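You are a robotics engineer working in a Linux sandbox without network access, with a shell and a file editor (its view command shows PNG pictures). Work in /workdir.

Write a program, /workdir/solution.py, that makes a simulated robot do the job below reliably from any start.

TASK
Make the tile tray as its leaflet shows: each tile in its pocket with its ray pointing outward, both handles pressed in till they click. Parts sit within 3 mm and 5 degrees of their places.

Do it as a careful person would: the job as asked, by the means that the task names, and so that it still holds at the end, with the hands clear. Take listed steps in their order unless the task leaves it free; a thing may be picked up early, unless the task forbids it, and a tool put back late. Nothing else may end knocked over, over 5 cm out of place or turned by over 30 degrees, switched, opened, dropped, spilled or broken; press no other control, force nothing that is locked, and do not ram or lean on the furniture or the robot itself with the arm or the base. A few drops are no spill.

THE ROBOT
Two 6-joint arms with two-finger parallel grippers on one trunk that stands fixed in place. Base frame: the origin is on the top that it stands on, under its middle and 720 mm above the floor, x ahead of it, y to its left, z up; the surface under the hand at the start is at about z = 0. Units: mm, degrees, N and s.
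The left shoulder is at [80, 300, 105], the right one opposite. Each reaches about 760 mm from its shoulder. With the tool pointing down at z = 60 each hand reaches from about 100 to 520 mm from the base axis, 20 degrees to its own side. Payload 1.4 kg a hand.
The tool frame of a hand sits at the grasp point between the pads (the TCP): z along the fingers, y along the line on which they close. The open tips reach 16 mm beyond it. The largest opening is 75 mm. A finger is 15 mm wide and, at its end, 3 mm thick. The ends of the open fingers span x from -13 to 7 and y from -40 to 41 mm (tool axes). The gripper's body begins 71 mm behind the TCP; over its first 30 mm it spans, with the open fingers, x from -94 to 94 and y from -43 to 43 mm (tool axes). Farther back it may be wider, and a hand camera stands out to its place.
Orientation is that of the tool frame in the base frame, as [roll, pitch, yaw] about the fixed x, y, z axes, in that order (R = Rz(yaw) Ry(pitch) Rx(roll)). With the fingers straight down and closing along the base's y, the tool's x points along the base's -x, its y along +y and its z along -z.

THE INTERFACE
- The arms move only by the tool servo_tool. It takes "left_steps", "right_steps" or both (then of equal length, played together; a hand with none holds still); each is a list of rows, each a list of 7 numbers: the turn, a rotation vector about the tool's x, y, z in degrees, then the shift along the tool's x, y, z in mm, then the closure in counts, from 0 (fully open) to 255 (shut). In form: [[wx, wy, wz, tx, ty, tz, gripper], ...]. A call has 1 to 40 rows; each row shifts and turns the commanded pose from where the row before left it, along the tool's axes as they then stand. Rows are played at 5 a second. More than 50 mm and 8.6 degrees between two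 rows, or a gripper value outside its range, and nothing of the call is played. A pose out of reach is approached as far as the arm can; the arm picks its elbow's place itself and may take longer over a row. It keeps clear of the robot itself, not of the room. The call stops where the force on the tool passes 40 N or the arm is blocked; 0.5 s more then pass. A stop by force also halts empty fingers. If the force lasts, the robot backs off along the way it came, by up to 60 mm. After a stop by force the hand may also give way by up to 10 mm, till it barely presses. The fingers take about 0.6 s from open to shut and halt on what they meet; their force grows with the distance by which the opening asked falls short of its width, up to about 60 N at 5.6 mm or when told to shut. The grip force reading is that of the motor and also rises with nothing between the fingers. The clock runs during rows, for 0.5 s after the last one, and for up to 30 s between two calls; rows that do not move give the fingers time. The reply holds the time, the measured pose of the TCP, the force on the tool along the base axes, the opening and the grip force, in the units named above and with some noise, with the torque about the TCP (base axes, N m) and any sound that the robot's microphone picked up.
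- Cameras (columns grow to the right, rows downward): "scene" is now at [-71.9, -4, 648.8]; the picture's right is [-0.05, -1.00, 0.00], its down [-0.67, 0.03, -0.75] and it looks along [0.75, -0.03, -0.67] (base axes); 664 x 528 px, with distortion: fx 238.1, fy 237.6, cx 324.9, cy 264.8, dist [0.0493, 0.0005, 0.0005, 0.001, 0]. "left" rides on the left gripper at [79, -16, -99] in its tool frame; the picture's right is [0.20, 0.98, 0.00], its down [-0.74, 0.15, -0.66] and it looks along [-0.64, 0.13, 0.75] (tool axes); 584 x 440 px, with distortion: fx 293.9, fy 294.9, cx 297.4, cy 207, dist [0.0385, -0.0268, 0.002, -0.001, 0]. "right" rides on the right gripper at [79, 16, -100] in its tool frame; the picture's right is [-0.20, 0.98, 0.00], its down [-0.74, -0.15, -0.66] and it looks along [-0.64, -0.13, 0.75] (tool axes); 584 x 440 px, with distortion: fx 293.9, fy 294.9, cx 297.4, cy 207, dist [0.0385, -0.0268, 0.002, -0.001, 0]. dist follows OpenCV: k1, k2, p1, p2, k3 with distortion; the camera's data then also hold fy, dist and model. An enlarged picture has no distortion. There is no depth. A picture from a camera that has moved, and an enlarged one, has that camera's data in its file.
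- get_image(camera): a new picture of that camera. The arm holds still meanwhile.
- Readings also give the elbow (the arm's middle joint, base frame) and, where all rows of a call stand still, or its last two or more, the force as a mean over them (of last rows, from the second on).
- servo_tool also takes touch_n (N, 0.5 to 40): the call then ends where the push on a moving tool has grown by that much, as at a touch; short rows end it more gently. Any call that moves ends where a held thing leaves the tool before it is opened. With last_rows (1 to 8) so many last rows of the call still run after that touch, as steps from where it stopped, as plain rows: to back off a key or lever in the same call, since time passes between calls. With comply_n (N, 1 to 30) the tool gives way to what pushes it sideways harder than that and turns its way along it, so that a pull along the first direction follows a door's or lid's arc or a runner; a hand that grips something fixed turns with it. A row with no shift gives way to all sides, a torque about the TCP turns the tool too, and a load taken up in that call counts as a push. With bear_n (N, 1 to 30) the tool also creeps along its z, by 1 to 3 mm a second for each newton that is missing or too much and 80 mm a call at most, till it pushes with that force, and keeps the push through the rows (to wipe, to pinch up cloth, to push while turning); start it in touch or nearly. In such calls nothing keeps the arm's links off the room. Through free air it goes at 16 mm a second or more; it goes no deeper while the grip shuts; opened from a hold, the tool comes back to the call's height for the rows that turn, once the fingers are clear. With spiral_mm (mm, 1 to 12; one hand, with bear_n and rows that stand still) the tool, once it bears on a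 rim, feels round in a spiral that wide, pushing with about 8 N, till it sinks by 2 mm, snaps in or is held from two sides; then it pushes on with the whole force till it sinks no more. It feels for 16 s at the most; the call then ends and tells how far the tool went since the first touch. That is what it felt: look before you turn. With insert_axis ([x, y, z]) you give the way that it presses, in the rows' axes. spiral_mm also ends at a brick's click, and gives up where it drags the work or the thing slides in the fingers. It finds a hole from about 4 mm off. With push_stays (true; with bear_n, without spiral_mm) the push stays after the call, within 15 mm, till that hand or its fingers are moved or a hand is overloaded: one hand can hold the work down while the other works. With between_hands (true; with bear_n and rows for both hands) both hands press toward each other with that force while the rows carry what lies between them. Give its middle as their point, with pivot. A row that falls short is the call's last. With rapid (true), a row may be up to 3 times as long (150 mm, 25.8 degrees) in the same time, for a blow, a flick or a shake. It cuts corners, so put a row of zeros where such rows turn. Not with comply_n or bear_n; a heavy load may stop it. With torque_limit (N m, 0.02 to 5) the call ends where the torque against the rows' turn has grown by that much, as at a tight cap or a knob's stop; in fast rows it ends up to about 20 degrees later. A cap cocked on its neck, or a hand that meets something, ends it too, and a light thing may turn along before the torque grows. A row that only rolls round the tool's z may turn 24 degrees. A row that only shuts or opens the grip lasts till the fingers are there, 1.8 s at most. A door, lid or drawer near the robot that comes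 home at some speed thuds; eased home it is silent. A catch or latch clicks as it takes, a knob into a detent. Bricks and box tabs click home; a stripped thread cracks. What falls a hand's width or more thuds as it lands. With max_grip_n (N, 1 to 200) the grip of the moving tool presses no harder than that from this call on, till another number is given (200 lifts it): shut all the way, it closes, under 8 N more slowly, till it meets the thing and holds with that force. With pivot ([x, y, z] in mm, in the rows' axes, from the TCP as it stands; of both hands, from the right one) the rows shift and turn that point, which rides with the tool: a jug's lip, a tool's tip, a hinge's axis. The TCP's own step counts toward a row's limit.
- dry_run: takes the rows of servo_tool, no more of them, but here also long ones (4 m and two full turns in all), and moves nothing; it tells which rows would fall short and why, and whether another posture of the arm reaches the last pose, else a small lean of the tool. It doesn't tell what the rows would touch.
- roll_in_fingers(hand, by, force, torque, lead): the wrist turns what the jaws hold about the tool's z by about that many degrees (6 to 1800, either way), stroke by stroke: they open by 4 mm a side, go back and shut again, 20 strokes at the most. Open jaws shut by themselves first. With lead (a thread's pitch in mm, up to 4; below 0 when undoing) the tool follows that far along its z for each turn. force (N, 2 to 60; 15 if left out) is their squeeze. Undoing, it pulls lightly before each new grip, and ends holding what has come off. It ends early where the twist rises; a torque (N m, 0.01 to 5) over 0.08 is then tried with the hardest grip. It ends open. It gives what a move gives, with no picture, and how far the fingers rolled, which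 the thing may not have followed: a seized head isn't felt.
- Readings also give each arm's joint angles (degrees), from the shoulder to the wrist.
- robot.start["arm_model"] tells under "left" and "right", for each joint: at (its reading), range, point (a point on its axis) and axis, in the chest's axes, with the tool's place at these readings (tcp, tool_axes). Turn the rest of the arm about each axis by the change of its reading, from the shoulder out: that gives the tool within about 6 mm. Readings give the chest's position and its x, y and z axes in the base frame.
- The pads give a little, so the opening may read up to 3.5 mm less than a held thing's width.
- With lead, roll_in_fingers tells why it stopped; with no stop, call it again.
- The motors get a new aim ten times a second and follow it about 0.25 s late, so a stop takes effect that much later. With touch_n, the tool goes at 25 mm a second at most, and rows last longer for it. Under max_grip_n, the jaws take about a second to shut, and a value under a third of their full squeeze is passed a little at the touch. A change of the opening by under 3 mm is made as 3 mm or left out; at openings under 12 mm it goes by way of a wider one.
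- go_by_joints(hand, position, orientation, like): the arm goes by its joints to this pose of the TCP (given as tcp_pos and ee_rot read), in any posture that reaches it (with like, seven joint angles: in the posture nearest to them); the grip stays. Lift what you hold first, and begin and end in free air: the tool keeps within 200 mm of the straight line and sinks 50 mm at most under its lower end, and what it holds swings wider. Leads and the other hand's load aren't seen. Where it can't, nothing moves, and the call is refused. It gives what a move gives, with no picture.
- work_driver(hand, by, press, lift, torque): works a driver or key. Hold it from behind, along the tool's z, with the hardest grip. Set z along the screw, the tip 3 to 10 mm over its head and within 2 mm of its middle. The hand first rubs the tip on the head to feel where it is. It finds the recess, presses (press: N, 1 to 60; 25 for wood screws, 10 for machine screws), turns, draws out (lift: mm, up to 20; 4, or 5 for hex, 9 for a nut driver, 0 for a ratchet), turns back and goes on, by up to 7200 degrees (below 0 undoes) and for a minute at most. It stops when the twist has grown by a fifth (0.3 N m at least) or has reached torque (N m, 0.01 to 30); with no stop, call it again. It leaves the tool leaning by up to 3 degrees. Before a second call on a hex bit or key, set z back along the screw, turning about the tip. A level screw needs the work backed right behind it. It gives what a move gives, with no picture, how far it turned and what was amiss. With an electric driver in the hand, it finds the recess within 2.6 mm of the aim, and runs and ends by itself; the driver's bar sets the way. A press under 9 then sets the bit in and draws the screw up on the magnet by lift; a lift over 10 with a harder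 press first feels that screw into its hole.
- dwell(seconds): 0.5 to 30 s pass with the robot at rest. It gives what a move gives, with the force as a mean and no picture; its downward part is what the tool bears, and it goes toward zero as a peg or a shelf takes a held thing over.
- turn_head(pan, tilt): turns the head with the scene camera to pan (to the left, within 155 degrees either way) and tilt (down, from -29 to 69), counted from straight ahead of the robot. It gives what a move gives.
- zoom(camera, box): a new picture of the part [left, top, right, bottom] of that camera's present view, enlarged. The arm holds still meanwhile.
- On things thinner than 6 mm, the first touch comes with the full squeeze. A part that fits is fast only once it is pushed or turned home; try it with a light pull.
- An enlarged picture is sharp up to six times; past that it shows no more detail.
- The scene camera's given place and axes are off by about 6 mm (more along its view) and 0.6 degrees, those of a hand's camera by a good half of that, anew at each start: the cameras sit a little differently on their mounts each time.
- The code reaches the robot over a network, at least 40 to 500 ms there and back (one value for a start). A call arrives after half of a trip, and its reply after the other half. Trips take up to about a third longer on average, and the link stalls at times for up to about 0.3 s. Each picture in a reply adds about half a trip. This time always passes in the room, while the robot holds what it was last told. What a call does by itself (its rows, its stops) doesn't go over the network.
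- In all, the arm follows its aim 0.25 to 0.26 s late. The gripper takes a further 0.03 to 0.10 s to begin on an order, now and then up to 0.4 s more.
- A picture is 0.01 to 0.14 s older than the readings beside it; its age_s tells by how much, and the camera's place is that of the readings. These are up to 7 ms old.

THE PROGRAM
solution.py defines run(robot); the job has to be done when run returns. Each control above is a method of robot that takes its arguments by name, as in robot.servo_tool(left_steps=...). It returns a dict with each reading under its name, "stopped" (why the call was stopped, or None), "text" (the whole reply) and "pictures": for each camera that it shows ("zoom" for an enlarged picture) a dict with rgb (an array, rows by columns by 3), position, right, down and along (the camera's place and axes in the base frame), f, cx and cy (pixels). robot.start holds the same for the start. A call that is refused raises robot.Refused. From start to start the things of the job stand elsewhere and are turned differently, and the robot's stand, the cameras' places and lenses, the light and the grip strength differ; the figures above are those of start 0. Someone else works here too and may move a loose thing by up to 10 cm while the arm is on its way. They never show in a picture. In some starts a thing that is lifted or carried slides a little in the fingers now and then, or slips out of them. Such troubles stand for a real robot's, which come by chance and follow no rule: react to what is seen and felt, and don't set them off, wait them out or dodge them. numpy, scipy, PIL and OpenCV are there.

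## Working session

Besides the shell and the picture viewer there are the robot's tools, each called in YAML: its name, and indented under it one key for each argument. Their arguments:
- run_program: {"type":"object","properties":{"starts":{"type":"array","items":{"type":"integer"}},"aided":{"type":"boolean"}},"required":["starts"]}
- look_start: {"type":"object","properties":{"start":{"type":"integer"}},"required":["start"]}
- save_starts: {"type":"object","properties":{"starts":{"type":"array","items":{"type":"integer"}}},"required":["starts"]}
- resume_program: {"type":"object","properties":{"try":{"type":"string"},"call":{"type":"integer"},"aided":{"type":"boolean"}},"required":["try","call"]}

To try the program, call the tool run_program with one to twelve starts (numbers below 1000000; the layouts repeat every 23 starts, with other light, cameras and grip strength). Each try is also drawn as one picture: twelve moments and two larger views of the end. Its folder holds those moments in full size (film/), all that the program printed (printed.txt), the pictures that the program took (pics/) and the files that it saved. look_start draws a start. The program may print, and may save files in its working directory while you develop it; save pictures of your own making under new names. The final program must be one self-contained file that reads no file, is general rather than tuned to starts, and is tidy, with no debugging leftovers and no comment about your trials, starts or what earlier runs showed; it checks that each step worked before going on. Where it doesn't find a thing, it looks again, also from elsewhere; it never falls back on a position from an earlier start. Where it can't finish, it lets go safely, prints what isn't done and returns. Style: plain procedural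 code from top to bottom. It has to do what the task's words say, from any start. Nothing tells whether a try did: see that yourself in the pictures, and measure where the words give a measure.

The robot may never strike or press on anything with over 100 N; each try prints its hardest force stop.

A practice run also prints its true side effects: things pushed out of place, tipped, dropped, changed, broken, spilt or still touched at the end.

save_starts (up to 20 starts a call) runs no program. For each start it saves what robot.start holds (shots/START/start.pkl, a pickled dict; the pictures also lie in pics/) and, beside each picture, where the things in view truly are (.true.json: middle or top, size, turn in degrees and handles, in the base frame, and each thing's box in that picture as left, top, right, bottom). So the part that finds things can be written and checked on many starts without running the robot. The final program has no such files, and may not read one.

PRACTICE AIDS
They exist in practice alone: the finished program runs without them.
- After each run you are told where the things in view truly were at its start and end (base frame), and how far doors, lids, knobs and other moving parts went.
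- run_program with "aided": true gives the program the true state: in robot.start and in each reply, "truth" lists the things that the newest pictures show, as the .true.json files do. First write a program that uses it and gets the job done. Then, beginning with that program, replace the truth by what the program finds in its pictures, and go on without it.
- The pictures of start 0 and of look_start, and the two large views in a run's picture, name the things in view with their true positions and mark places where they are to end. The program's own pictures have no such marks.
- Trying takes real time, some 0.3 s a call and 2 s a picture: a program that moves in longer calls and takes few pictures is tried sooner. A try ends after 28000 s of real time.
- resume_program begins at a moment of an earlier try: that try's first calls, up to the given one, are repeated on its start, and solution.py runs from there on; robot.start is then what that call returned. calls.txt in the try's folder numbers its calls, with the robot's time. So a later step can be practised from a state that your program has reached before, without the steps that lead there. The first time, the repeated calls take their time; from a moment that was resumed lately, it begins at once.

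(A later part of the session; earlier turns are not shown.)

View /workdir/runs/031_start70/film.png

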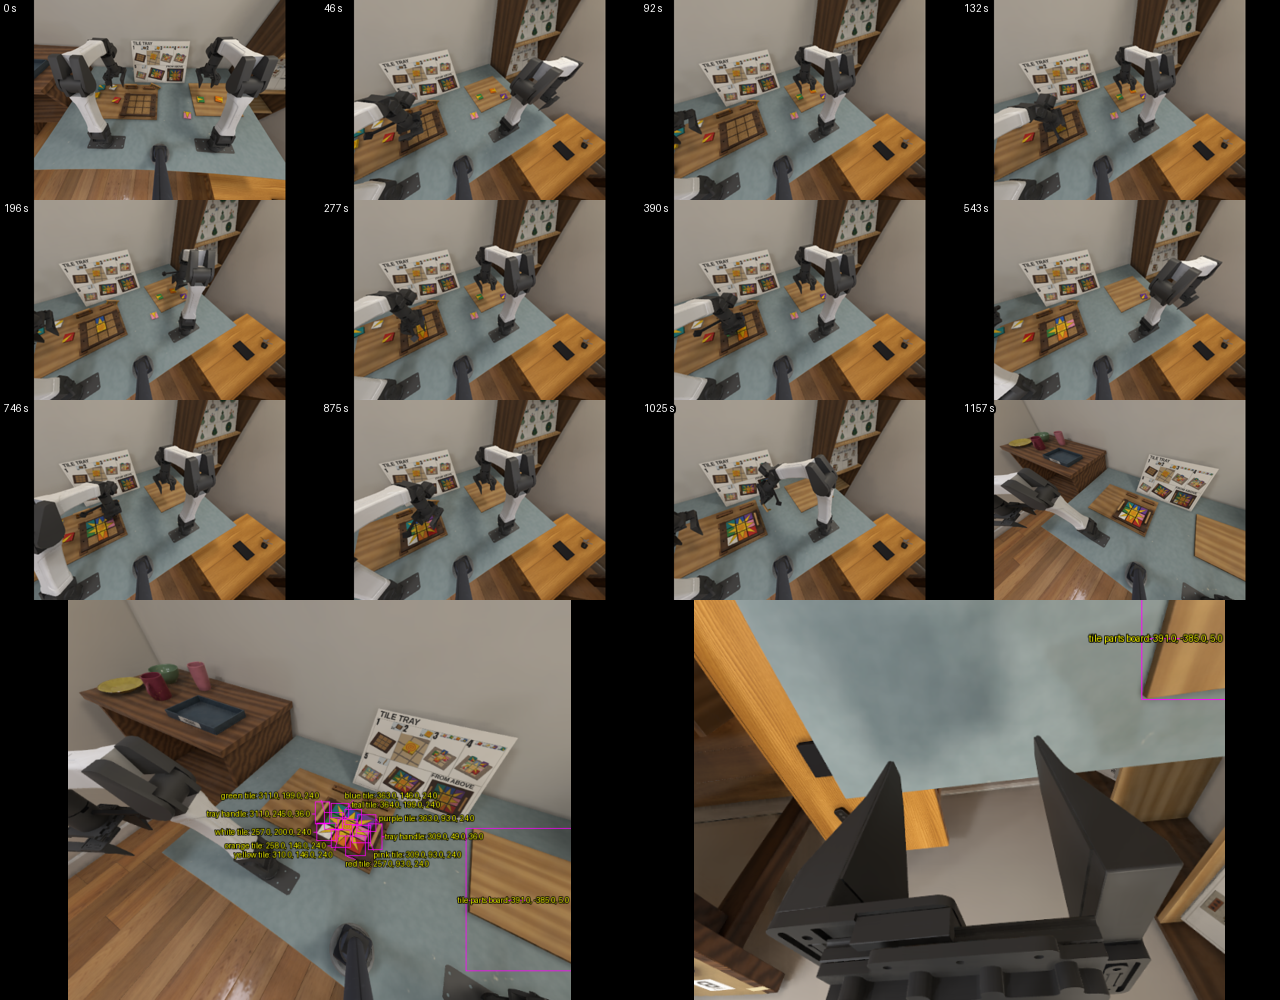

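```bash
cd /workdir; sed -n 420,860p solution.py
```

```text
def back_project(view, uv, z):
    """The point on the level z that a pixel shows."""
    ray = view['pose'][:3, :3] @ np.r_[(uv - view['c']) / view['f'], 1]
    return view['pose'][:3, 3] + ray * (z - view['pose'][2, 3]) / min(ray[2], -1e-3)


def corners(box, stops=(-1, 1)):
    pose, half = box
    return apply(pose, np.array(np.meshgrid(stops, stops, stops)).reshape(3, -1).T * half)


def cover(view, bodies):
    """A mask of the convex bodies, each given by its points."""
    mask = np.zeros(view['rgb'].shape[:2], np.uint8)
    for points in bodies:
        cv2.fillConvexPoly(mask, cv2.convexHull(np.int32(np.round(project(view, points)))), 1)
    return mask


def over_tray(point):
    return (abs(apply(inv(room['tray']), point)[:2]) < (91, 114)).all()


def spots(view, mask, smallest, largest):
    """Where the patches of a mask lie whose area, in square mm, is in this range; the largest comes first."""
    _, _, stats, middles = cv2.connectedComponentsWithStats(mask.astype(np.uint8))
    found = []
    for area, uv in zip(stats[1:, cv2.CC_STAT_AREA], middles[1:]):
        point = back_project(view, uv, TRAY_TOP + 10)
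        point = point if over_tray(point) else back_project(view, uv, 18)
        area = area * (norm(point - view['pose'][:3, 3]) / view['f'][0]) ** 2
        if smallest < area < largest:
            found.append((area, point))
    return [point for _, point in sorted(found, key=lambda f: -f[0])]


def handle_images(view):
    """The features for a handle's bar and for its posts."""
    return [features(view, 'colour'), features(view, 'brass')]


def fit_handle(views, pose, reaches, spread, boxes=()):
    """Fit a handle's pose. Returns it with the quality of the match, which is about 2 at best."""
    pose, share = fit([(view, handle_images(view)) for view in views], HANDLE, pose,
                      reaches, spread, lambda at: [(at, (46, 4.5, 4.5)), *boxes], (0.3, 0.3))
    return pose, share + handle_face(views, pose, boxes)


def handle_face(views, pose, boxes=()):
    """How well the views show brass at the posts and wood at the bar of a handle at this pose, from 0 to 1."""
    posts = apply(pose, [(x, 0, z) for x in (-POST_X, POST_X) for z in np.arange(-8, -27, -2)])
    bar = apply(pose, [(x, 0, 0) for x in np.arange(-45, 46, 5)])
    brass, wood = [], []
    for view in views:
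        for points, hiding, feature, found in ((posts, [(pose, BAR)], 'is brass', brass), (bar, [], 'is wood', wood)):
            uv = project(view, points)
            seen = shown(view, uv[None])[0] & ~blocked(view, points, [*hiding, *boxes])
            found.extend(sample(features(view, feature), uv[None])[0][seen])
    return (np.mean(brass) if len(brass) > 2 else 0.7) * np.mean(wood) if len(wood) > 3 else 0.0


def post_lines(view, a, b):
    """Frames midway between two points that a view shows, with x through both, if they may be a handle's posts: as
    they lie, and moved along the lines of sight to the slope at which they are the right way apart."""
    ups = [(point - view['pose'][:3, 3]) / (point[2] - view['pose'][2, 3]) for point in (a, b)]
    ends = {rise: (a - rise * ups[0], b + rise * ups[1]) for rise in range(-16, 17, 4)}
    off = {rise: abs(norm(q - p) - 2 * POST_X) for rise, (p, q) in ends.items()}
    slope = min(off, key=lambda rise: off[rise] + 0.6 * abs(rise))
    return [shift(*(p + q) / 2) @ turn(z=np.degrees(np.arctan2(*(q - p)[1::-1])))
            @ turn(y=np.degrees(np.arcsin((p - q)[2] / norm(q - p))))
            for rise, (p, q) in ends.items() if rise in (0, slope) and off[rise] < (8 if rise else 17)]


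def handle_guesses(view, near, radius, boxes):
    """Poses of handles that put their posts on two brass patches near a point, those that match best first."""
    brass = (features(view, 'is brass') > 0.5) & (cover(view, map(corners, boxes)) + view['hidden'] == 0)
    posts = [point for point in spots(view, brass, 25, 420) if norm(point[:2] - near[:2]) < radius + 50]
    guesses = []
    for middle in (line for i, a in enumerate(posts) for b in posts[:i] for line in post_lines(view, a, b)):
        poses = [middle @ turn(x=roll) @ shift(z=19) for roll in HANDLE_ROLLS]
        scored = sorted(((handle_face([view], pose), pose) for pose in poses), key=lambda g: -g[0])
        guesses += [guess for guess in scored[:6] if guess[0] > 0.3]
    return [pose for _, pose in sorted(guesses, key=lambda g: -g[0])]


def find_handles(views, guesses, boxes):
    """The distinct handles that fit the views from these guesses, as (quality, pose), the best first."""
    found = []
    for guess in guesses:
        pose, _ = fit_handle(views, guess, (5, 4, 3), (8, 8, 8, 12, 12, 12), boxes)
        pose, quality = fit_handle(views, pose, (2, 1.5, 1, 0.7), (6, 6, 6, 8, 8, 8), boxes)
        if quality > 1.15:
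            found.append((quality, pose))
    return distinct(found)


def posts_middle(pose):
    return apply(pose, (0, 0, -19))


def distinct(handles):
    kept = []
    for quality, pose in sorted(handles, key=lambda h: -h[0]):
        if all(norm(posts_middle(pose) - posts_middle(better)) > 25 for _, better in kept):
            kept.append((quality, pose))
    return kept


def find_shape(views, feature, z, rectangles, yaws, avoid=None):
    """The pose on the level z at which rectangles (x, y, half x, half y, weight) best match a feature, and the score."""
    step, low, high, size = 4, (-100, -850), (950, 900), 131
    total = count = 0
    for view in views:
        image, seen = plan_view(view, features(view, feature), low, high, z, step)
        total, count = total + (image - 0.5) * seen, count + seen
    plan = (total / np.maximum(count, 1)).astype(np.float32)
    if avoid is not None:
        cv2.fillConvexPoly(plan, cv2.convexHull(np.int32((corners(avoid)[:, :2] - low) / step)), -0.5)
    grid = np.dstack([*np.meshgrid(*[(np.arange(size) - size // 2) * step] * 2), np.zeros((size, size))])
    found = []
    for yaw in yaws:
        x, y, _ = apply(turn(z=-yaw), grid).transpose(2, 0, 1)
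        pattern = np.zeros((size, size), np.float32)
        for cx, cy, dx, dy, weight in rectangles:
            pattern[(abs(x - cx) < dx) & (abs(y - cy) < dy)] = weight
        _, score, _, at = cv2.minMaxLoc(cv2.matchTemplate(plan, pattern / abs(pattern).sum() * 2, cv2.TM_CCORR))
        found.append((shift(*(low + step * (np.array(at) + size // 2)), z) @ turn(z=yaw), score))
    return max(found, key=lambda f: f[1])


def pocket(name):
    """A tile's place in the tray's frame."""
    return shift(*np.multiply(POCKETS[name], PITCH), TILE_PROUD)


def filled_tray(names):
    """The outline of the tray and of the patterns on the named tiles in it."""
    strips = list(zip(*TRAY))
    for name in names:
        T = shift(z=0.1) @ pocket(name) @ ray_turn(name)
        strips += [(apply(T, section), way @ T[:3, :3].T, 1)
                   for section, way, channel in zip(*TILES[kind_of(name)]) if channel]
    return outline(strips)


def fit_tray(view, pose, tiles, boxes):
    """The tray's pose, a few mm from the given one at most, and the share of its outline that matches. The tiles in it
    help to find it, and the boxes that hide it move along with it."""
    pair, model = (view, [features(view, 'dark'), features(view, 'yellow')]), filled_tray(tiles)

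    def hiding(at):
        return [(at @ inv(pose) @ box, half) for box, half in boxes]

    guesses = [pose] + [slide(*pair, model, guess, 9, hiding(guess)) for guess in (shift(z=dz) @ pose for dz in (0, -4, 4))]
    seen, share = max((fit([pair], model, guess, (3, 2, 1.5, 1.2), (3, 3, 3, 0.15, 0.15, 0.15), hiding, (0.01, 0.3))
                       for guess in guesses), key=lambda found: found[1])
    return fit([pair], TRAY, seen, (4, 3, 2, 1.5, 1, 0.7), (2, 2, 2, 0.5, 0.5, 0.5), hiding)[0], share


def find_tray(view, pose, boxes=()):
    """The tray's pose, which may be centimetres from the given one, and the share of its outline that matches."""
    pair, best = (view, [features(view, 'dark')]), (pose, 0.0)
    for dz, yaw in [(dz, yaw) for yaw in (0, -3, 3) for dz in (0, -10, 10)]:
        guess = slide(*pair, TRAY, nudge(pose, np.array([0, 0, dz, 0, 0, yaw])), 24, boxes)
        best = max(best, fit([pair], TRAY, guess, (8, 6, 4, 3, 2, 1.5, 1, 1), boxes=lambda _: boxes), key=lambda f: f[1])
        if best[1] > 0.75:
            break
    return best


# -------------------- The arms

SIDES = {'left': 1, 'right': -1}
LOW, HIGH = np.array([-145, -88, 2, -88, -88, -118]), np.array([145, 118, 175, 88, 88, 118])
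FRICTION = np.array([0.2, 0.38, 0.33, 0.22, 0.26, 0.23])
WIDEST = 74.9
# A finger's sections (z, back edge x, thickness) and boxes around the gripper's body, camera and wrist, in the tool's frame.
FINGER = np.array([(16, -4.1, 2.6), (2, -17, 5.1), (-10, -29, 8.5), (-40, -66, 24), (-66, -94, 34)])
BODY = ((shift(-44, 0, -86), (51, 50, 16)), (shift(82, 0, -106), (20, 34, 20)), (shift(-44, 0, -190), (48, 48, 50)))

link = {}
arms = {}


def shoulder(hand):
    return np.array([60, 300 * SIDES[hand], 105.1])


def forward(hand, q):
    """The tool's pose at these joint angles: swing, shoulder, elbow, wrist pitch, wrist lean and roll."""
    return (shift(*shoulder(hand)) @ turn(z=q[0]) @ shift(20) @ turn(y=q[1]) @ shift(z=264) @ turn(y=q[2] - 90)
            @ shift(245, 0, 60) @ turn(y=q[3] - 90) @ shift(z=-74) @ turn(x=q[4]) @ turn(z=q[5])
            @ shift(-44, 0, -166.3) @ turn(y=180))


def inverse(hand, T, longest=516):
    """The joint angles for a tool pose, which is drawn in if it takes more than the longest span from shoulder to wrist."""
    wrist = apply(T, (-44, 0, -166.3)) - shoulder(hand)
    swing = np.degrees(np.arctan2(wrist[1], wrist[0]))
    R = turn(z=-swing) @ T @ turn(y=180)
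    pitch, lean, roll = np.arctan2(R[0, 2], R[2, 2]), -np.arcsin(np.clip(R[1, 2], -1, 1)), np.arctan2(R[1, 0], R[1, 1])
    out, up = np.hypot(*wrist[:2]) - 20 + 74 * np.sin(pitch), wrist[2] + 74 * np.cos(pitch)
    upper, fore = 264, np.hypot(245, 60)
    span = np.clip(np.hypot(out, up), 20, longest)
    raised = np.arctan2(out, up) - np.arccos((upper ** 2 + span ** 2 - fore ** 2) / (2 * upper * span))
    elbow = np.pi - np.arccos((upper ** 2 + fore ** 2 - span ** 2) / (2 * upper * fore)) + np.arctan2(60, 245)
    return np.r_[swing, np.degrees([raised, elbow, pitch - raised - elbow + np.pi, lean, roll])]


def pose_at(hand, q):
    """The tool's true pose at these joint readings, as far as the arm's errors are known."""
    error = arms[hand]['error']
    return shift(*error[6:9]) @ forward(hand, q + error[:6])


def joints_for(hand, T):
    error = arms[hand]['error']
    return inverse(hand, shift(*-error[6:9]) @ T, 511) - error[:6]


def margin(hand, T):
    """By how many degrees a tool pose is within the arm's range; a stretched elbow and nearness to the foot count too."""
    q = joints_for(hand, T)
    tool_out, camera_out = norm(apply(T, [(0, 0, 0), (79, 0, -99)])[:, :2] - shoulder(hand)[:2], axis=1)
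    return min((q - LOW).min(), (HIGH - q).min(), q[2] + arms[hand]['error'][2] - 33, tool_out - 132, camera_out - 86)


def read_pose(hand):
    T = shift(*link['reply'][hand + '_tcp_pos'])
    T[:3, :3] = Rotation.from_euler('xyz', link['reply'][hand + '_ee_rot'], degrees=True).as_matrix()
    return T


def joints(hand):
    return inverse(hand, read_pose(hand))


def tool(hand):
    return pose_at(hand, joints(hand))


def finger_gap(hand):
    return link['reply'][hand + '_finger_gap']


def take_stock(hand):
    """Go on from the measured pose."""
    arms[hand].update(aim=read_pose(hand), goal=joints(hand), lead=np.zeros(6), bias=np.zeros(6))


def restate(hand):
    """Command the measured pose outright, so that the next steps start from a known one."""
    take_stock(hand)
    reply = link['reply']
    try:
        link['reply'] = link['robot'].go_by_joints(hand=hand, position=reply[hand + '_tcp_pos'],
                                                   orientation=reply[hand + '_ee_rot'], like=reply[hand + '_joint angles'])
    except link['robot'].Refused:
        pass


def connect(robot):
    link.update(robot=robot, reply=robot.start, heard='')
    for hand in SIDES:
        arms[hand] = dict(error=np.zeros(12), mount=np.eye(4), opening=WIDEST, holds=None,
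                          camera=inv(read_pose(hand)) @ make_view(robot.start['pictures'][hand])['pose'])
        take_stock(hand)


def send(hand, steps):
    """Play steps, each a move in the tool's frame. Returns whether they all were played."""
    closure = float(np.clip(255 * (1 - arms[hand]['opening'] / WIDEST), 0, 255))
    rows = [[*map(float, rotvec(step)), *map(float, step[:3, 3]), closure] for step in steps]
    for first in range(0, len(rows), 40):
        try:
            reply = link['reply'] = link['robot'].servo_tool(**{hand + '_steps': rows[first:first + 40]})
            link['heard'] += ''.join(line for line in reply['text'].splitlines() if line.startswith('heard'))
            played = not reply['stopped'] and 'out of reach' not in reply['text']
        except link['robot'].Refused:
            played = False
        if not played:
            for each in SIDES:
                restate(each)
            return False
    return True


def play(hand, path, learn=0.6):
    """Run the arm along joint angles. Each joint is led by its friction and by its lag, which is learnt from the moves
    through free air. Returns whether the arm got to the end."""
    arm, steps = arms[hand], []
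    for q in [*path, path[-1]]:
        arm['lead'] = np.where(abs(q - arm['goal']) > 0.02, FRICTION * np.sign(q - arm['goal']), arm['lead'])
        led = np.clip(q + arm['lead'] + arm['bias'], LOW + 0.5, HIGH - 0.5)
        steps.append(inv(arm['aim']) @ forward(hand, led))
        arm.update(aim=forward(hand, led), goal=q)
    if not send(hand, steps):
        return False
    if learn and abs(led - joints(hand)).max() > 4:
        restate(hand)
        return False
    arm['bias'] = np.clip(arm['bias'] + learn * (arm['goal'] - joints(hand)), -2, 2)
    return True


def set_grip(hand, opening):
    arms[hand]['opening'] = opening
    send(hand, [np.eye(4)])


def leg(hand, start, end, pace):
    """Joint angles from one set to another, easing in and out, with the tool going about pace mm a row at most."""
    probes = [forward(hand, start + (end - start) * s) for s in (0, 0.25, 0.5, 0.75, 1)]
    gaps = np.array([gap_to(a, b) for a, b in zip(probes, probes[1:])])
    length = 4 * max(norm(gaps[:, :3], axis=1).max() / pace, norm(gaps[:, 3:], axis=1).max() / 6.5)
    speeds = np.ones(int(np.ceil(length)) + 1)
    speeds[[0, -1]] = 0.5
    return [start + (end - start) * s for s in np.cumsum(speeds) / speeds.sum()]


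def straight(hand, start, end, pace):
    """Joint angles that take the tool along a straight line from one pose to another."""
    gap = gap_to(start, end)
    count = int(np.ceil(max(norm(gap[:3]) / pace, norm(gap[3:]) / 5, 1)))
    return [joints_for(hand, nudge(start, gap * s)) for s in np.arange(1, count + 1) / count]


def glide(hand, *poses, pace=10, learn=0.6):
    """Move the tool in straight lines through poses."""
    poses = [pose_at(hand, arms[hand]['goal']), *poses]
    return play(hand, [q for a, b in zip(poses, poses[1:]) for q in straight(hand, a, b, pace)], learn)


def settle(hand, T, tolerance, back=(0, 0, 14)):
    """Bring the tool to a pose within a tolerance (mm). As the joints stick on small steps, each try backs off by the
    given vector and comes in again the same way. Returns False if the arm is stopped."""
    q, behind = joints_for(hand, T), shift(*back) @ T
    run_up = joints_for(hand, behind) - q
    run_up = np.maximum(abs(run_up), 1.2) * np.where(abs(run_up) < 0.15, (1, -1, 1, 1, -1, 1), np.sign(run_up))
    for learn in (0.8, 0.6, 0.5, 0.4, 0.4, 0.4, 0.4, 0.4):
        path = straight(hand, pose_at(hand, arms[hand]['goal']), behind, 12)
        if not play(hand, path + [q + run_up * share for share in (1, 0.65, 0.3, 0)], learn):
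            return False
        off = gap_to(T, tool(hand))
        if norm(off[:2]) < tolerance and abs(off[2]) < 1.5 and norm(off[3:]) < max(tolerance, 0.8):
            break
    return True


def finger_rings(opening):
    """Cross-sections of both fingers in the tool's frame, from the tips back."""
    return np.array([[[(x, side * (opening / 2 + y), z) for x, y in ((7, 0), (7, thick), (back, min(thick, 6)), (back, 0))]
                      for z, back, thick in FINGER] for side in (1, -1)])


def hand_points(opening):
    rings = finger_rings(opening)
    rings = np.concatenate([rings, (rings[:, :, :2] + rings[:, :, :1:-1]) / 2], 2)
    between = [rings[:, :-1] + (rings[:, 1:] - rings[:, :-1]) * s for s in (0, 0.33, 0.67)]
    body = [corners(box, (-1, 0, 1)) for box in BODY]
    return np.vstack([np.reshape(between, (-1, 3)), rings[:, -1].reshape(-1, 3), *body])


def look(hand, at=None, radius=0):
    """A view from a hand's camera; with a point given, enlarged to show that radius around it."""
    arm = arms[hand]
    if at is None:
        view = make_view(link['robot'].get_image(camera=hand)['pictures'][hand])
    else:
        lens = dict(make_view(link['robot'].start['pictures'][hand]), pose=tool(hand) @ arm['mount'] @ arm['camera'])
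        size = np.array(lens['rgb'].shape[1::-1])
        half = np.clip(lens['f'][0] * radius / apply(inv(lens['pose']), at)[2], 40, size[1] / 2 - 1) * size / size[1]
        middle = np.clip(project(lens, at), half, size - half)
        box = [int(v) for v in (*(middle - half), *(middle + half))]
        view = make_view(link['robot'].zoom(camera=hand, box=box)['pictures']['zoom'])
    view.update(hand=hand, joints=joints(hand), gap=finger_gap(hand), camera=inv(read_pose(hand)) @ view['pose'])
    return place_view(view)


def place_view(view):
    """Set a hand's view where the calibrated arm puts it, and mask the hand's own fingers."""
    hand = view['hand']
    view['pose'] = arms[hand]['mount'] @ view['camera']
    rings = finger_rings(view['gap'])
    mask = cover(view, [rings[side, i:i + 2].reshape(-1, 3) for side in (0, 1) for i in range(4)] + [corners(BODY[0])])
    view['hidden'] = cv2.dilate(mask, np.ones((int(view['f'][0] / 45),) * 2))
    view['pose'] = pose_at(hand, view['joints']) @ view['pose']
    return view


# -------------------- The map of the table

room = {}
parts = {}
placed = set()
HANDLES = ('first handle', 'second handle')
HEAD_TURNS = ((12, 54), (42, 47), (-28, 52))


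def part_boxes(name, pose):
    if name in POCKETS:
        return [(pose @ shift(z=-5), (24, 24, 5))]
    return [(pose, BAR)] + [(pose @ shift(x, 0, -21), (5, 5, 15)) for x in (-POST_X, POST_X)]


def loose_boxes(skip=(), grow=0.0):
    return [(at, np.add(half, (grow, grow, 0))) for name, pose in parts.items() if name not in skip
            for at, half in part_boxes(name, pose)]


def work_board():
    return room['tray'] @ shift(45, 98, -19), (155, 225, 5)


def tray_box(pose):
    return pose @ shift(z=-7), (91, 114, 7)


def obstacles(skip=()):
    """Boxes, as (pose, half size), for all that a hand could meet."""
    tray = room['tray']
    boxes = [(shift(z=-50), (2000, 2000, 50)), work_board(), tray_box(tray),
             (tray @ shift(z=-9), (100, 123, 5)), (room['leaflet'] @ turn(y=20) @ shift(10, 0, 140), (10, 215, 145))]
    boxes += [(tray @ shift(160, y, -8.5), (11.5, 47.5, 5.5)) for y in (83, -57)]
    boxes += [(shift(650, edge + side * 100), (400, 100, 1000)) for edge, side in zip(room['table edges'], (-1, 1))]
    if 'parts board' in room:
        boxes.append((room['parts board'] @ shift(z=-5), (150, 150, 5)))
    return boxes + loose_boxes(skip)


def table_edges(views):
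    """How far the table reaches to the right and to the left. Furniture stands beyond."""
    plans = [plan_view(view, view['rgb'], (380, -900), (680, 1000), 0, 5) for view in views]
    hues = np.concatenate([rgb / (norm(rgb, axis=2, keepdims=True) + 1) for rgb, _ in plans], 1)
    seen = np.hstack([seen for _, seen in plans])
    cloth = np.median(hues[seen & (hues[..., 0] < np.percentile(hues[seen, 0], 40))], 0)
    rows = np.nonzero((seen & (norm(hues - cloth, axis=2) < 0.04)).sum(1) > np.maximum(0.3 * seen.sum(1), 8))[0]
    return -900 + 5 * rows.min(), -900 + 5 * rows.max()
```

```bash
cd /workdir; sed -n 860,1330p solution.py
```

```text
def spot_tray(views):
    """The tray's rough pose in the head's views, and the view that shows it best."""
    frame = [(0, 0, 103, 126, -1), (0, 0, 91, 114, 1), (0, 0, 78, 78, -0.5)]
    guess, _ = find_shape(views, 'is dark', TRAY_TOP, frame, range(-40, 41, 2))
    return guess, min(views, key=lambda view: norm(project(view, guess[:3, 3]) - view['c']))


def map_room(views):
    """Find the tray, the table, the parts board and the leaflet. The level tray also corrects the head camera's pose.
    Returns whether the views show the tray."""
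    guess, view = spot_tray(views)
    seen, share = find_tray(view, guess)
    if share < 0.5:
        return False
    room['tray'] = shift(*guess[:2, 3], TRAY_TOP) @ turn(z=rotvec(seen)[2])
    room['head fix'] = inv(view['pose']) @ room['tray'] @ inv(seen) @ view['pose']
    for view in views:
        view['pose'] = view['pose'] @ room['head fix']
    room['table edges'] = table_edges(views)
    board, score = find_shape(views, 'is wood', 10, [(0, 0, 170, 170, -1), (0, 0, 150, 150, 1), (0, 0, 130, 130, 0.2)],
                              range(-44, 46, 2), work_board())
    if score > 0.3:
        room['parts board'] = board
    room['leaflet'], _ = find_shape(views, 'is white', 0, [(0, 0, 24, 240, -1), (12, 0, 12, 210, 1)], range(-30, 31, 2))
    return True


def worth_a_look(view, point):
    """Whether a point on the table is seen steeply enough, in front of the leaflet's picture and within the arms' range."""
    x, y, _ = apply(inv(room['leaflet']), point)
    sight, (right, left) = view['pose'][:3, 3] - point, room['table edges']
    return sight[2] > 0.52 * norm(sight) and (x < 0 or abs(y) > 290) and 100 < point[0] < 680 and right < point[1] < left


def find_parts(views, known=()):
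    """The tiles, by name, and the handles that views show apart from the known boxes, each as (quality, pose)."""
    tiles, handles = {}, []
    for view in views:
        boxes = list(known)
        yellow = (features(view, 'is yellow') > 0.5) & (cover(view, map(corners, boxes)) + view['hidden'] == 0)
        for point in spots(view, yellow, 120, 2600):
            if worth_a_look(view, point) and not blocked(view, point[None] - (0, 0, 25), boxes)[0]:
                found = [find_tile(view, kind, point, 18, (6, 6, 5, 8, 8, 10)) for kind in range(3)]
                if any(found):
                    quality, name, pose = max(filter(None, found), key=lambda tile: tile[0])
                    boxes.append((pose @ shift(z=-5), (25, 25, 6)))
                    tiles[name] = max(tiles.get(name, (0, None)), (quality, pose), key=lambda tile: tile[0])
        guesses = [pose for pose in handle_guesses(view, np.zeros(2), 1000, boxes) if worth_a_look(view, pose[:3, 3])]
        handles += find_handles([view], guesses[:30], boxes)
    return tiles, distinct(handles)


# -------------------- Moving about

def part_points(name):
    """Points on a part's surface, in its own frame."""
    if name in POCKETS:
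        return np.array([(x, y, z) for x in (-23, -12, 0, 12, 23) for y in (-23, -12, 0, 12, 23) for z in (0, -10)
                         if 23 in (abs(x), abs(y))], float)
    around = np.array([(np.cos(a), np.sin(a)) for a in np.arange(8) * np.pi / 4])
    return np.vstack([np.c_[np.full(8, x), 6 * around] for x in np.linspace(-46, 46, 9)]
                     + [np.c_[x + r * around[:, 0], r * around[:, 1], np.full(8, z)]
                        for x in (-POST_X, POST_X) for z, r in ((-16, 4.5), (-27, 5.4), (-36, 1.5))])


def clearance(points, boxes, upright=1.0):
    """The least distance of points from boxes, below zero inside. Upright distance counts so many times."""
    frames, halves = inv(np.array([pose for pose, _ in boxes])), np.array([half for _, half in boxes])
    beyond = abs(points @ frames[:, :3, :3].transpose(0, 2, 1) + frames[:, None, :3, 3]) - halves[:, None]
    beyond *= 1 + (upright - 1) * frames[:, None, :3, 2] ** 2
    return (norm(np.maximum(beyond, 0), axis=2) + np.minimum(beyond.max(2), 0)).min()


def swept_points(hand):
    """Points of a hand and of what it holds, in the tool's frame."""
    points = hand_points(max(finger_gap(hand), arms[hand]['opening']))
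    if arms[hand]['holds']:
        name, in_hand = arms[hand]['holds']
        points = np.vstack([points, apply(in_hand, part_points(name))])
    return points


def held_boxes(hand, grow=0.0):
    if not arms[hand]['holds']:
        return []
    name, in_hand = arms[hand]['holds']
    return [(at, np.add(half, grow)) for at, half in part_boxes(name, tool(hand) @ in_hand)]


def hand_boxes(hand, T):
    """Boxes around a hand at a pose and around its fingers."""
    rings = finger_rings(finger_gap(hand))
    slices = [rings[side, i:i + 2].reshape(-1, 3) for side in (0, 1) for i in range(4)]
    fingers = [(shift(*(points.max(0) + points.min(0)) / 2), np.ptp(points, axis=0) / 2 + 1) for points in slices]
    return [(T @ at, half) for at, half in (*BODY, *fingers)]


def in_the_way(hand):
    """Boxes for all that a hand must keep clear of, the other hand included."""
    return obstacles() + hand_boxes(other(hand), tool(other(hand))) + held_boxes(other(hand))


def lifted(hand, q, z):
    """Joint angles with the tool raised to a height, and drawn in where it would get out of reach."""
    T = pose_at(hand, q)
    rise, inward = max(z - T[2, 3], 0), shoulder(hand)[:2] - T[:2, 3]
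    poses = [shift(*inward / norm(inward) * rise * share, rise) @ T for share in (0, 0.5, 1)]
    return joints_for(hand, next((pose for pose in poses if margin(hand, pose) > 1), T))


def travel(hand, T):
    """Take a hand to a pose by the lowest way that is clear; only near its two ends may the way be tight."""
    start, end = arms[hand]['goal'], joints_for(hand, T)
    points, boxes = swept_points(hand), in_the_way(hand)
    ends = [(at, clearance(apply(at, points), boxes) - 1) for at in (pose_at(hand, start), pose_at(hand, end))]

    def too_near(pose):
        enough = min(14, *(clear + 0.3 * norm(gap_to(at, pose)) for at, clear in ends))
        return max(enough - clearance(apply(pose, points), boxes), 0)

    ways = []
    for z in (0, 75, 95, 120, 150):
        stops = [start, lifted(hand, start, z), lifted(hand, end, z), end]
        legs = [(a, b) for a, b in zip(stops, stops[1:]) if abs(a - b).max() > 0.01]
        path = [q for a, b in legs for q in leg(hand, a, b, 28 if arms[hand]['holds'] else 38)] or [end]
        ways.append((sum(too_near(pose_at(hand, q)) ** 3 for a, b in legs for q in leg(hand, a, b, 14)), path))
        if ways[-1][0] < 1:
            break
    if not play(hand, min(ways, key=lambda way: way[0])[1]):
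        glide(hand, pose_at(hand, lifted(hand, joints(hand), tool(hand)[2, 3] + 30)))
        return False
    return True


def resting(hand, out, swing):
    """A pose with the tool pointing down, so far out from the shoulder."""
    return shift(*shoulder(hand)[:2], 130) @ turn(z=swing) @ shift(out) @ turn(y=180)


def swing_to(hand, *poses):
    stops = [arms[hand]['goal'], *(joints_for(hand, T) for T in poses)]
    play(hand, [q for a, b in zip(stops, stops[1:]) for q in leg(hand, a, b, 38)])


def park(hand):
    """Swing an arm, drawn in, out of the head camera's view."""
    swing = {'left': 115, 'right': -85}[hand]
    if not arms[hand].get('parked'):
        drawn_in = resting(hand, 210, arms[hand]['goal'][0])
        if 'tray' in room:
            travel(hand, drawn_in)
        swing_to(hand, drawn_in, resting(hand, 210, swing), resting(hand, 340 if hand == 'left' else 210, swing))
        arms[hand]['parked'] = True


def stand_by(hand):
    """Bring an arm in front of its shoulder, clear of the other arm's work."""
    if arms[hand].pop('parked', False):
        swing_to(hand, resting(hand, 210, arms[hand]['goal'][0]), resting(hand, 210, 0))
    elif tool(hand)[1, 3] * SIDES[hand] < 280 or tool(hand)[2, 3] < 70:
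        travel(hand, resting(hand, 240, 5 * SIDES[hand]))


def other(hand):
    return 'left' if hand == 'right' else 'right'


def use(hand):
    """Give one arm the room in the middle."""
    if not arms[other(hand)].get('parked'):
        stand_by(other(hand))
    if arms[hand].get('parked'):
        stand_by(hand)


def vantage(hand, point, roll, distance, least_tilt=0):
    """A clear pose in which the tool points at a point from about a distance, as upright as the arm allows, or None."""
    swing = np.degrees(np.arctan2(*(point - shoulder(hand))[1::-1]))
    points, boxes = swept_points(hand), in_the_way(hand)
    options = [(abs(tilt) + farther / 2 + abs(less) / 2, tilt, distance + farther, roll * (1 - less / 100))
               for tilt in range(-20, 61, 10) if tilt >= least_tilt or not least_tilt
               for farther in (0, 20, 50, 90, 140, 200) for less in (0, 30, 60)]
    for _, tilt, far, rolled in sorted(options):
        T = shift(*point) @ turn(z=swing) @ turn(y=-tilt) @ turn(z=rolled) @ turn(y=180) @ shift(z=-far)
        if margin(hand, T) > 5 and clearance(apply(T, points), boxes) > 22:
            return T


def head_views(aside):
    """Enlarged views of the whole table, taken with both arms out of the way."""
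    robot, views = link['robot'], []
    for hand in SIDES:
        park(hand)
    lens = robot.start['pictures']['scene']
    middle, half = np.array([lens['cx'], lens['cy']]), lens['f'] * np.array([0.36, 0.288])
    for pan, tilt in HEAD_TURNS:
        link['reply'] = robot.turn_head(pan=pan + aside, tilt=tilt)
        box = [int(v) for v in (*(middle - half), *(middle + half))]
        views.append(make_view(robot.zoom(camera='scene', box=box)['pictures']['zoom']))
        views[-1]['pose'] = views[-1]['pose'] @ room.get('head fix', np.eye(4))
    return views


def find_mount(hand, views):
    """Where a hand's camera sits, from enlarged views of the fingertips against different backgrounds."""
    view = dict(views[0], pose=np.mean([view['camera'] for view in views], 0), hidden=0 * views[0]['hidden'])
    pairs = [(dict(view, rgb=one['rgb'], pose=one['camera']), [features(one, 'black')]) for one in views]
    images, model = [np.mean([images[0] for _, images in pairs], 0)], finger_outline(views[0]['gap'])
    sight = -view['pose'][:3, 3] / norm(view['pose'][:3, 3])
    guesses = [slide(view, images, model, shift(*sight * depth), 9) for depth in (-8, -4, 0, 4, 8)]
    fits = [fit(pairs, model, guess, (2, 1.5, 1, 1, 0.6, 0.6), (4, 4, 4, 0.05, 0.05, 0.05)) for guess in guesses]
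    fingers, share = max(fits, key=lambda found: found[1])
    arms[hand]['mount'] = arms[hand]['seat'] = shift(*-fingers[:3, 3])
    return share > 0.5


def learn_errors(hand, sightings):
    """Fit an arm's joint offsets, the shift of its foot and its camera's turn to (joint readings, true camera pose)."""
    arm = arms[hand]

    def misfit(error):
        arm.update(error=error, mount=turn(*error[9:]) @ arm['seat'])
        gaps = [gap_to(pose_at(hand, view['joints']) @ arm['mount'] @ view['camera'] @ inv(true) @ room['tray'], room['tray'])
                for view, true in sightings]
        return np.r_[np.ravel(np.divide(gaps, (0.5, 0.5, 0.7, 0.2, 0.2, 0.15))), error / np.repeat((2, 8, 0.4), (6, 3, 3))]

    misfit(least_squares(misfit, arm['error'], loss='soft_l1', max_nfev=20).x)


# Views of the tray: the point on it (x, y), the tool's roll, its distance and its least tilt.
CALIBRATION = {'left': ((0, 0, 0, 110, 0), (40, -50, 70, 75, 0), (-30, 60, -70, 75, 0), (50, 60, 0, 70, 25),
                        (-20, -60, -85, 70, 0), (0, 20, 85, 90, 20)),
               'right': ((0, 0, 0, 150, 30), (20, -30, 55, 130, 30), (-20, -30, -55, 130, 30), (-30, -50, 0, 90, 20))}


def calibrate(hand):
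    """Learn an arm's errors from views of its own fingertips and of the tray."""
    use(hand)
    tips, views, sightings = [], [], []
    for extra in (0, 40):
        for x, y, roll, distance, tilt in CALIBRATION[hand]:
            pose = vantage(hand, apply(room['tray'], (x, y, 0)), roll, distance + extra, tilt)
            if pose is not None and travel(hand, pose):
                views.append(look(hand, room['tray'][:3, 3], 140))
                if len(tips) < 4 or extra:
                    tips.append(look(hand, apply(tool(hand), (2, 0, 10)), 45))
        mounted = find_mount(hand, tips)
        for view in views:
            seen, share = find_tray(place_view(view), room['tray'], loose_boxes(grow=6))
            if share > 0.55:
                sightings.append((view, room['tray'] @ inv(seen) @ view['pose']))
                learn_errors(hand, sightings)
        views = []
        if mounted and len(sightings) >= len(CALIBRATION[hand]) - 1:
            return
    if not sightings:
        raise RuntimeError(f'the {hand} hand did not find the tray')


# -------------------- Finding the parts

def symmetries(name):
    """The turns that leave a part looking the same."""
    return [turn(z=angle) for angle in range(0, 360, 180 if name in HANDLES else 360 if kind_of(name) else 90)]


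def turned_like(name, pose, like):
    return min((pose @ same for same in symmetries(name)), key=lambda pose: norm(gap_to(pose, like)[3:]))


def grounded(name, pose):
    """A part's pose set down on what lies under it, which takes out small errors in height."""
    points, boxes = apply(pose, part_points(name)), obstacles([name])
    touch = next((dz for dz in np.arange(8, -9, -0.5) if clearance(points + (0, 0, dz), boxes) < 0.2), 8)
    return pose if touch == 8 or over_tray(pose[:3, 3]) else shift(z=touch) @ pose


def fallen(name, pose):
    """A part's pose lowered from the air onto what lies under it."""
    points, boxes = apply(pose, part_points(name)), obstacles([name])
    return shift(z=-next(dz for dz in range(1000) if clearance(points - (0, 0, dz), boxes) < 1)) @ pose


def enter_parts(views, known=(), least=0.0):
    """Put the loose parts that views show on the map, if they match that well. Returns their names."""
    tiles, handles = find_parts(views, known)
    taken = placed | {arm['holds'][0] for arm in arms.values() if arm['holds']}
    found = {name: pose for name, (quality, pose) in tiles.items() if quality > least and name not in taken}
    for quality, pose in handles:
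        free = [name for name in HANDLES if name not in found and name not in taken]
        apart = {name: norm(posts_middle(pose) - posts_middle(parts[name])) for name in HANDLES if name in parts}
        if free and quality > least and all(apart[name] > 30 for name in placed & set(HANDLES)):
            found[min(free, key=lambda name: apart.get(name, 30))] = pose
    for name, pose in found.items():
        parts[name] = grounded(name, pose)
    return list(found)


def map_table():
    """Map the room and the parts with the head camera, from other angles if the tray does not show."""
    for aside in (0, 12, -12, 24):
        views = head_views(aside)
        if map_room(views):
            enter_parts(views)
            return
    raise RuntimeError('the tray was not found')


def follow_tray():
    """Move the tray on the map, with all that is in it, if the head sees it elsewhere."""
    guess, view = spot_tray(head_views(0))
    if (abs(gap_to(room['tray'], guess)) > (9, 9, 9, 4, 4, 4)).any():
        seen, _ = fit_tray(view, guess, placed & set(POCKETS), ())
        move = shift(*seen[:2, 3], TRAY_TOP) @ turn(z=yaw_of(seen)) @ inv(room['tray'])
        parts.update({name: move @ parts[name] for name in placed})
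        room['tray'] = move @ room['tray']


def glance(hand, point, radius=130):
    """Bring the map up to date around a point. Returns the names of the parts seen there."""
    known = held_boxes(hand, 3) + loose_boxes(set(parts) - placed, 2)
    return enter_parts([look(hand, point, radius)], known, 1.4)


def look_from_above(point, distance, roll=0):
    """Point the nearer hand, wide open, at a place. Returns which hand it is, or None if it cannot get there."""
    hand = 'left' if point[1] > -30 else 'right'
    use(hand)
    arms[hand]['opening'] = WIDEST
    pose = vantage(hand, point, roll, distance)
    return hand if pose is not None and travel(hand, pose) else None


def look_on_tray(name, roll):
    """Look for a part that has fallen on the tray, where it does not stand out from the tiles."""
    level = room['tray'] @ shift(z=11)
    hand = look_from_above(level[:3, 3], 110, roll)
    if not hand:
        return
    view = look(hand, level[:3, 3], 160)
    view['hidden'] |= cover(view, map(corners, loose_boxes(POCKETS, 4)))
    if name in POCKETS:
        points = apply(level, [(x, y, 0) for x in range(-90, 91, 30) for y in range(-120, 121, 30)])
        tiles = [find_tile(view, kind_of(name), point, 16, (8, 8, 8, 8, 8, 10)) for point in points]
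        found = [(tile[0], tile[2]) for tile in tiles if tile and tile[1] == name]
    else:
        bar, _ = find_shape([view], 'is wood', level[2, 3], [(0, 0, 58, 16, -1), (0, 0, 48, 6, 2.5)], range(0, 180, 6))
        found = find_handles([view], [bar @ turn(x=angle) for angle in HANDLE_ROLLS], loose_boxes())
    quality, pose = max(found, key=lambda part: part[0], default=(0, None))
    if quality > 1.3:
        parts[name] = pose


def search(name):
    """Look for a part around where it was, then with the head, on the tray and all over the table.
    Returns whether it is found."""
    near = parts.pop(name)[:3, 3] if name in parts else room['tray'][:3, 3]
    right, left = room['table edges']
    points = sorted((np.array([x, y, 10.0]) for y in np.linspace(right + 130, left - 130, 7) for x in (240, 440)),
                    key=lambda point: norm(point - near))
    for roll in (0, 50):
        for k, point in enumerate([near, *points]):
            hand = look_from_above(point, 140, roll)
            if hand:
                glance(hand, point, 400)
            if k == 0 and name not in parts:
                enter_parts(head_views(roll / 5))
            if k == 0 and name not in parts:
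                look_on_tray(name, roll)
            if name in parts:
                return True
    return False


def see_tile(view, name, guess):
    """The pose of a tile that a view shows near a guess, or None. One that seems about level is taken as level."""
    kind, boxes = kind_of(name), loose_boxes([name]) + [tray_box(room['tray'])]
    found = find_tile(view, kind, guess[:3, 3], 20, (10, 10, 10, 10, 10, 10), boxes, [guess @ ray_turn(name)])
    if not found or found[1] != name:
        return None
    pose = found[2]
    if tilt_of(pose) < 5 and not over_tray(pose[:3, 3]):
        level = shift(*pose[:3, 3]) @ turn(z=yaw_of(pose)) @ ray_turn(name)
        quality, level = fit_tile(view, kind, [level], (3, 3, 3, 0.3, 0.3, 3), boxes, (1.5, 1, 0.7, 0.5))
        pose = level @ inv(ray_turn(name)) if quality else pose
    return turned_like(name, pose, guess)


def see_handle(view, name, guess):
    """The pose of a handle that a view shows near a guess, or None."""
    boxes = loose_boxes([name])
    slid = slide(view, handle_images(view), HANDLE, guess, 12, boxes)
    guesses = [guess, slid, *handle_guesses(view, guess[:3, 3], 25, boxes)[:6]]
    for _, pose in find_handles([view], guesses, boxes):
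        if norm(posts_middle(pose) - posts_middle(guess)) < 35:
            return turned_like(name, pose, guess)


def examine(hand, name):
    """Put a part on the map from a close view. Returns its pose as seen, or None."""
    if name in POCKETS:
        seen = see_tile(look(hand, parts[name][:3, 3], 55), name, parts[name])
    else:
        seen = see_handle(look(hand, apply(parts[name], (0, 0, -12)), 70), name, parts[name])
    if seen is not None:
        parts[name] = grounded(name, seen)
    return seen


def inspect(name, roll):
    """Look closely at a part and its neighbours. Returns whether it is still there."""
    hand = look_from_above(parts[name][:3, 3], 60, roll)
    if hand:
        glance(hand, parts[name][:3, 3])
    return bool(hand) and examine(hand, name) is not None


# -------------------- Planning grasps

def tip_grasps(frame, depth, alongs, tilts, cost=0.0):
    """Grasps, as (cost, tool pose), from above a frame: closing along its y, tilted about that line and set off along
    its x, with the fingertips reaching so deep below it."""
    grasps = []
    for along in alongs:
        for tilt in tilts:
            T = shift(along) @ turn(y=180 - tilt) @ shift(-1.5, 0, -16)
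            grasps.append((cost + (tilt / 12) ** 2 + abs(along - alongs[0]) / 8,
                           frame @ shift(z=-depth - apply(T, finger_rings(0))[..., 2].min()) @ T))
    return sorted(grasps, key=lambda grasp: grasp[0])


def tile_grasps(alongs, tilts):
    return [grasp for k in range(4) for grasp in tip_grasps(turn(z=90 * k), 6.5, alongs, tilts)]


STEEP, ANY_TILT = (0, 10, -10, 20, -20), (0, 10, -10, 20, -20, 30, -30, 40, 50)
TO_POCKET = tile_grasps((0, 8, -8), STEEP)
TILE_ASIDE = tile_grasps((0, 8, -8, 15, -15), ANY_TILT)
TO_HAND_OVER = tip_grasps(turn(x=90), 3.5, (15,), (0, 10, -10))
TO_HOLES = tip_grasps(np.eye(4), 5.5, (-8, 0, -18), STEEP)
HANDLE_ASIDE = [grasp for side in (0, 180) for grasp in
                tip_grasps(turn(x=90) @ turn(z=side), 3.5, (0, -12, 12), ANY_TILT)
                + [g for x in (-POST_X, POST_X) for g in
                   tip_grasps(shift(x, 0, -19) @ turn(x=90) @ turn(z=90 + side), 3, (-2,), ANY_TILT, 4)]]
HANDLE_OVER = (tip_grasps(turn(x=180), 3.5, (0,), ANY_TILT, 1) + tip_grasps(np.eye(4), 4, (0, -15, 15), ANY_TILT, 1)
               + [grasp for x in (-POST_X, POST_X) for k in range(4) for grasp in
                  tip_grasps(shift(x, 0, -24) @ turn(x=180) @ turn(z=90 * k), 7, (0,), ANY_TILT, 6 - 2 * (k % 2))])
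HAND_OVER = shift(340, -30, 100) @ turn(-48, -20, 0)
TAKE_OVER = tip_grasps(np.eye(4), 5.5, (-20,), (0,))[0][1]
# Offsets (x, y, yaw) by which a handle's pins feel for their holes, one attempt after the other.
SEEK = ((0, 0, 0), (0, 0, 0), (0, 0.9, 0), (0, -0.9, 0), (0.9, 0, 0), (-0.9, 0, 0), (0, 0, 1), (0, 0, -1))
tried = []


def homes(name):
    """The poses in the tray's frame at which a part may end; a handle goes to the free side."""
    if name in POCKETS:
        return [pocket(name)]
    sides = [shift(0, y, 27) for y in (98, -98)]
    taken = [parts[handle][:3, 3] for handle in placed & set(HANDLES) - {name}]
    return [side for side in sides if all(norm((room['tray'] @ side)[:3, 3] - point) > 60 for point in taken)]


def near_home(name):
    """Whether a part is mapped within a few mm and degrees of a place where it may end."""
    return any(abs(gap_to(room['tray'] @ home @ same, parts[name])).max() < 8
               for home in homes(name) for same in symmetries(name))


def above(T, height):
```

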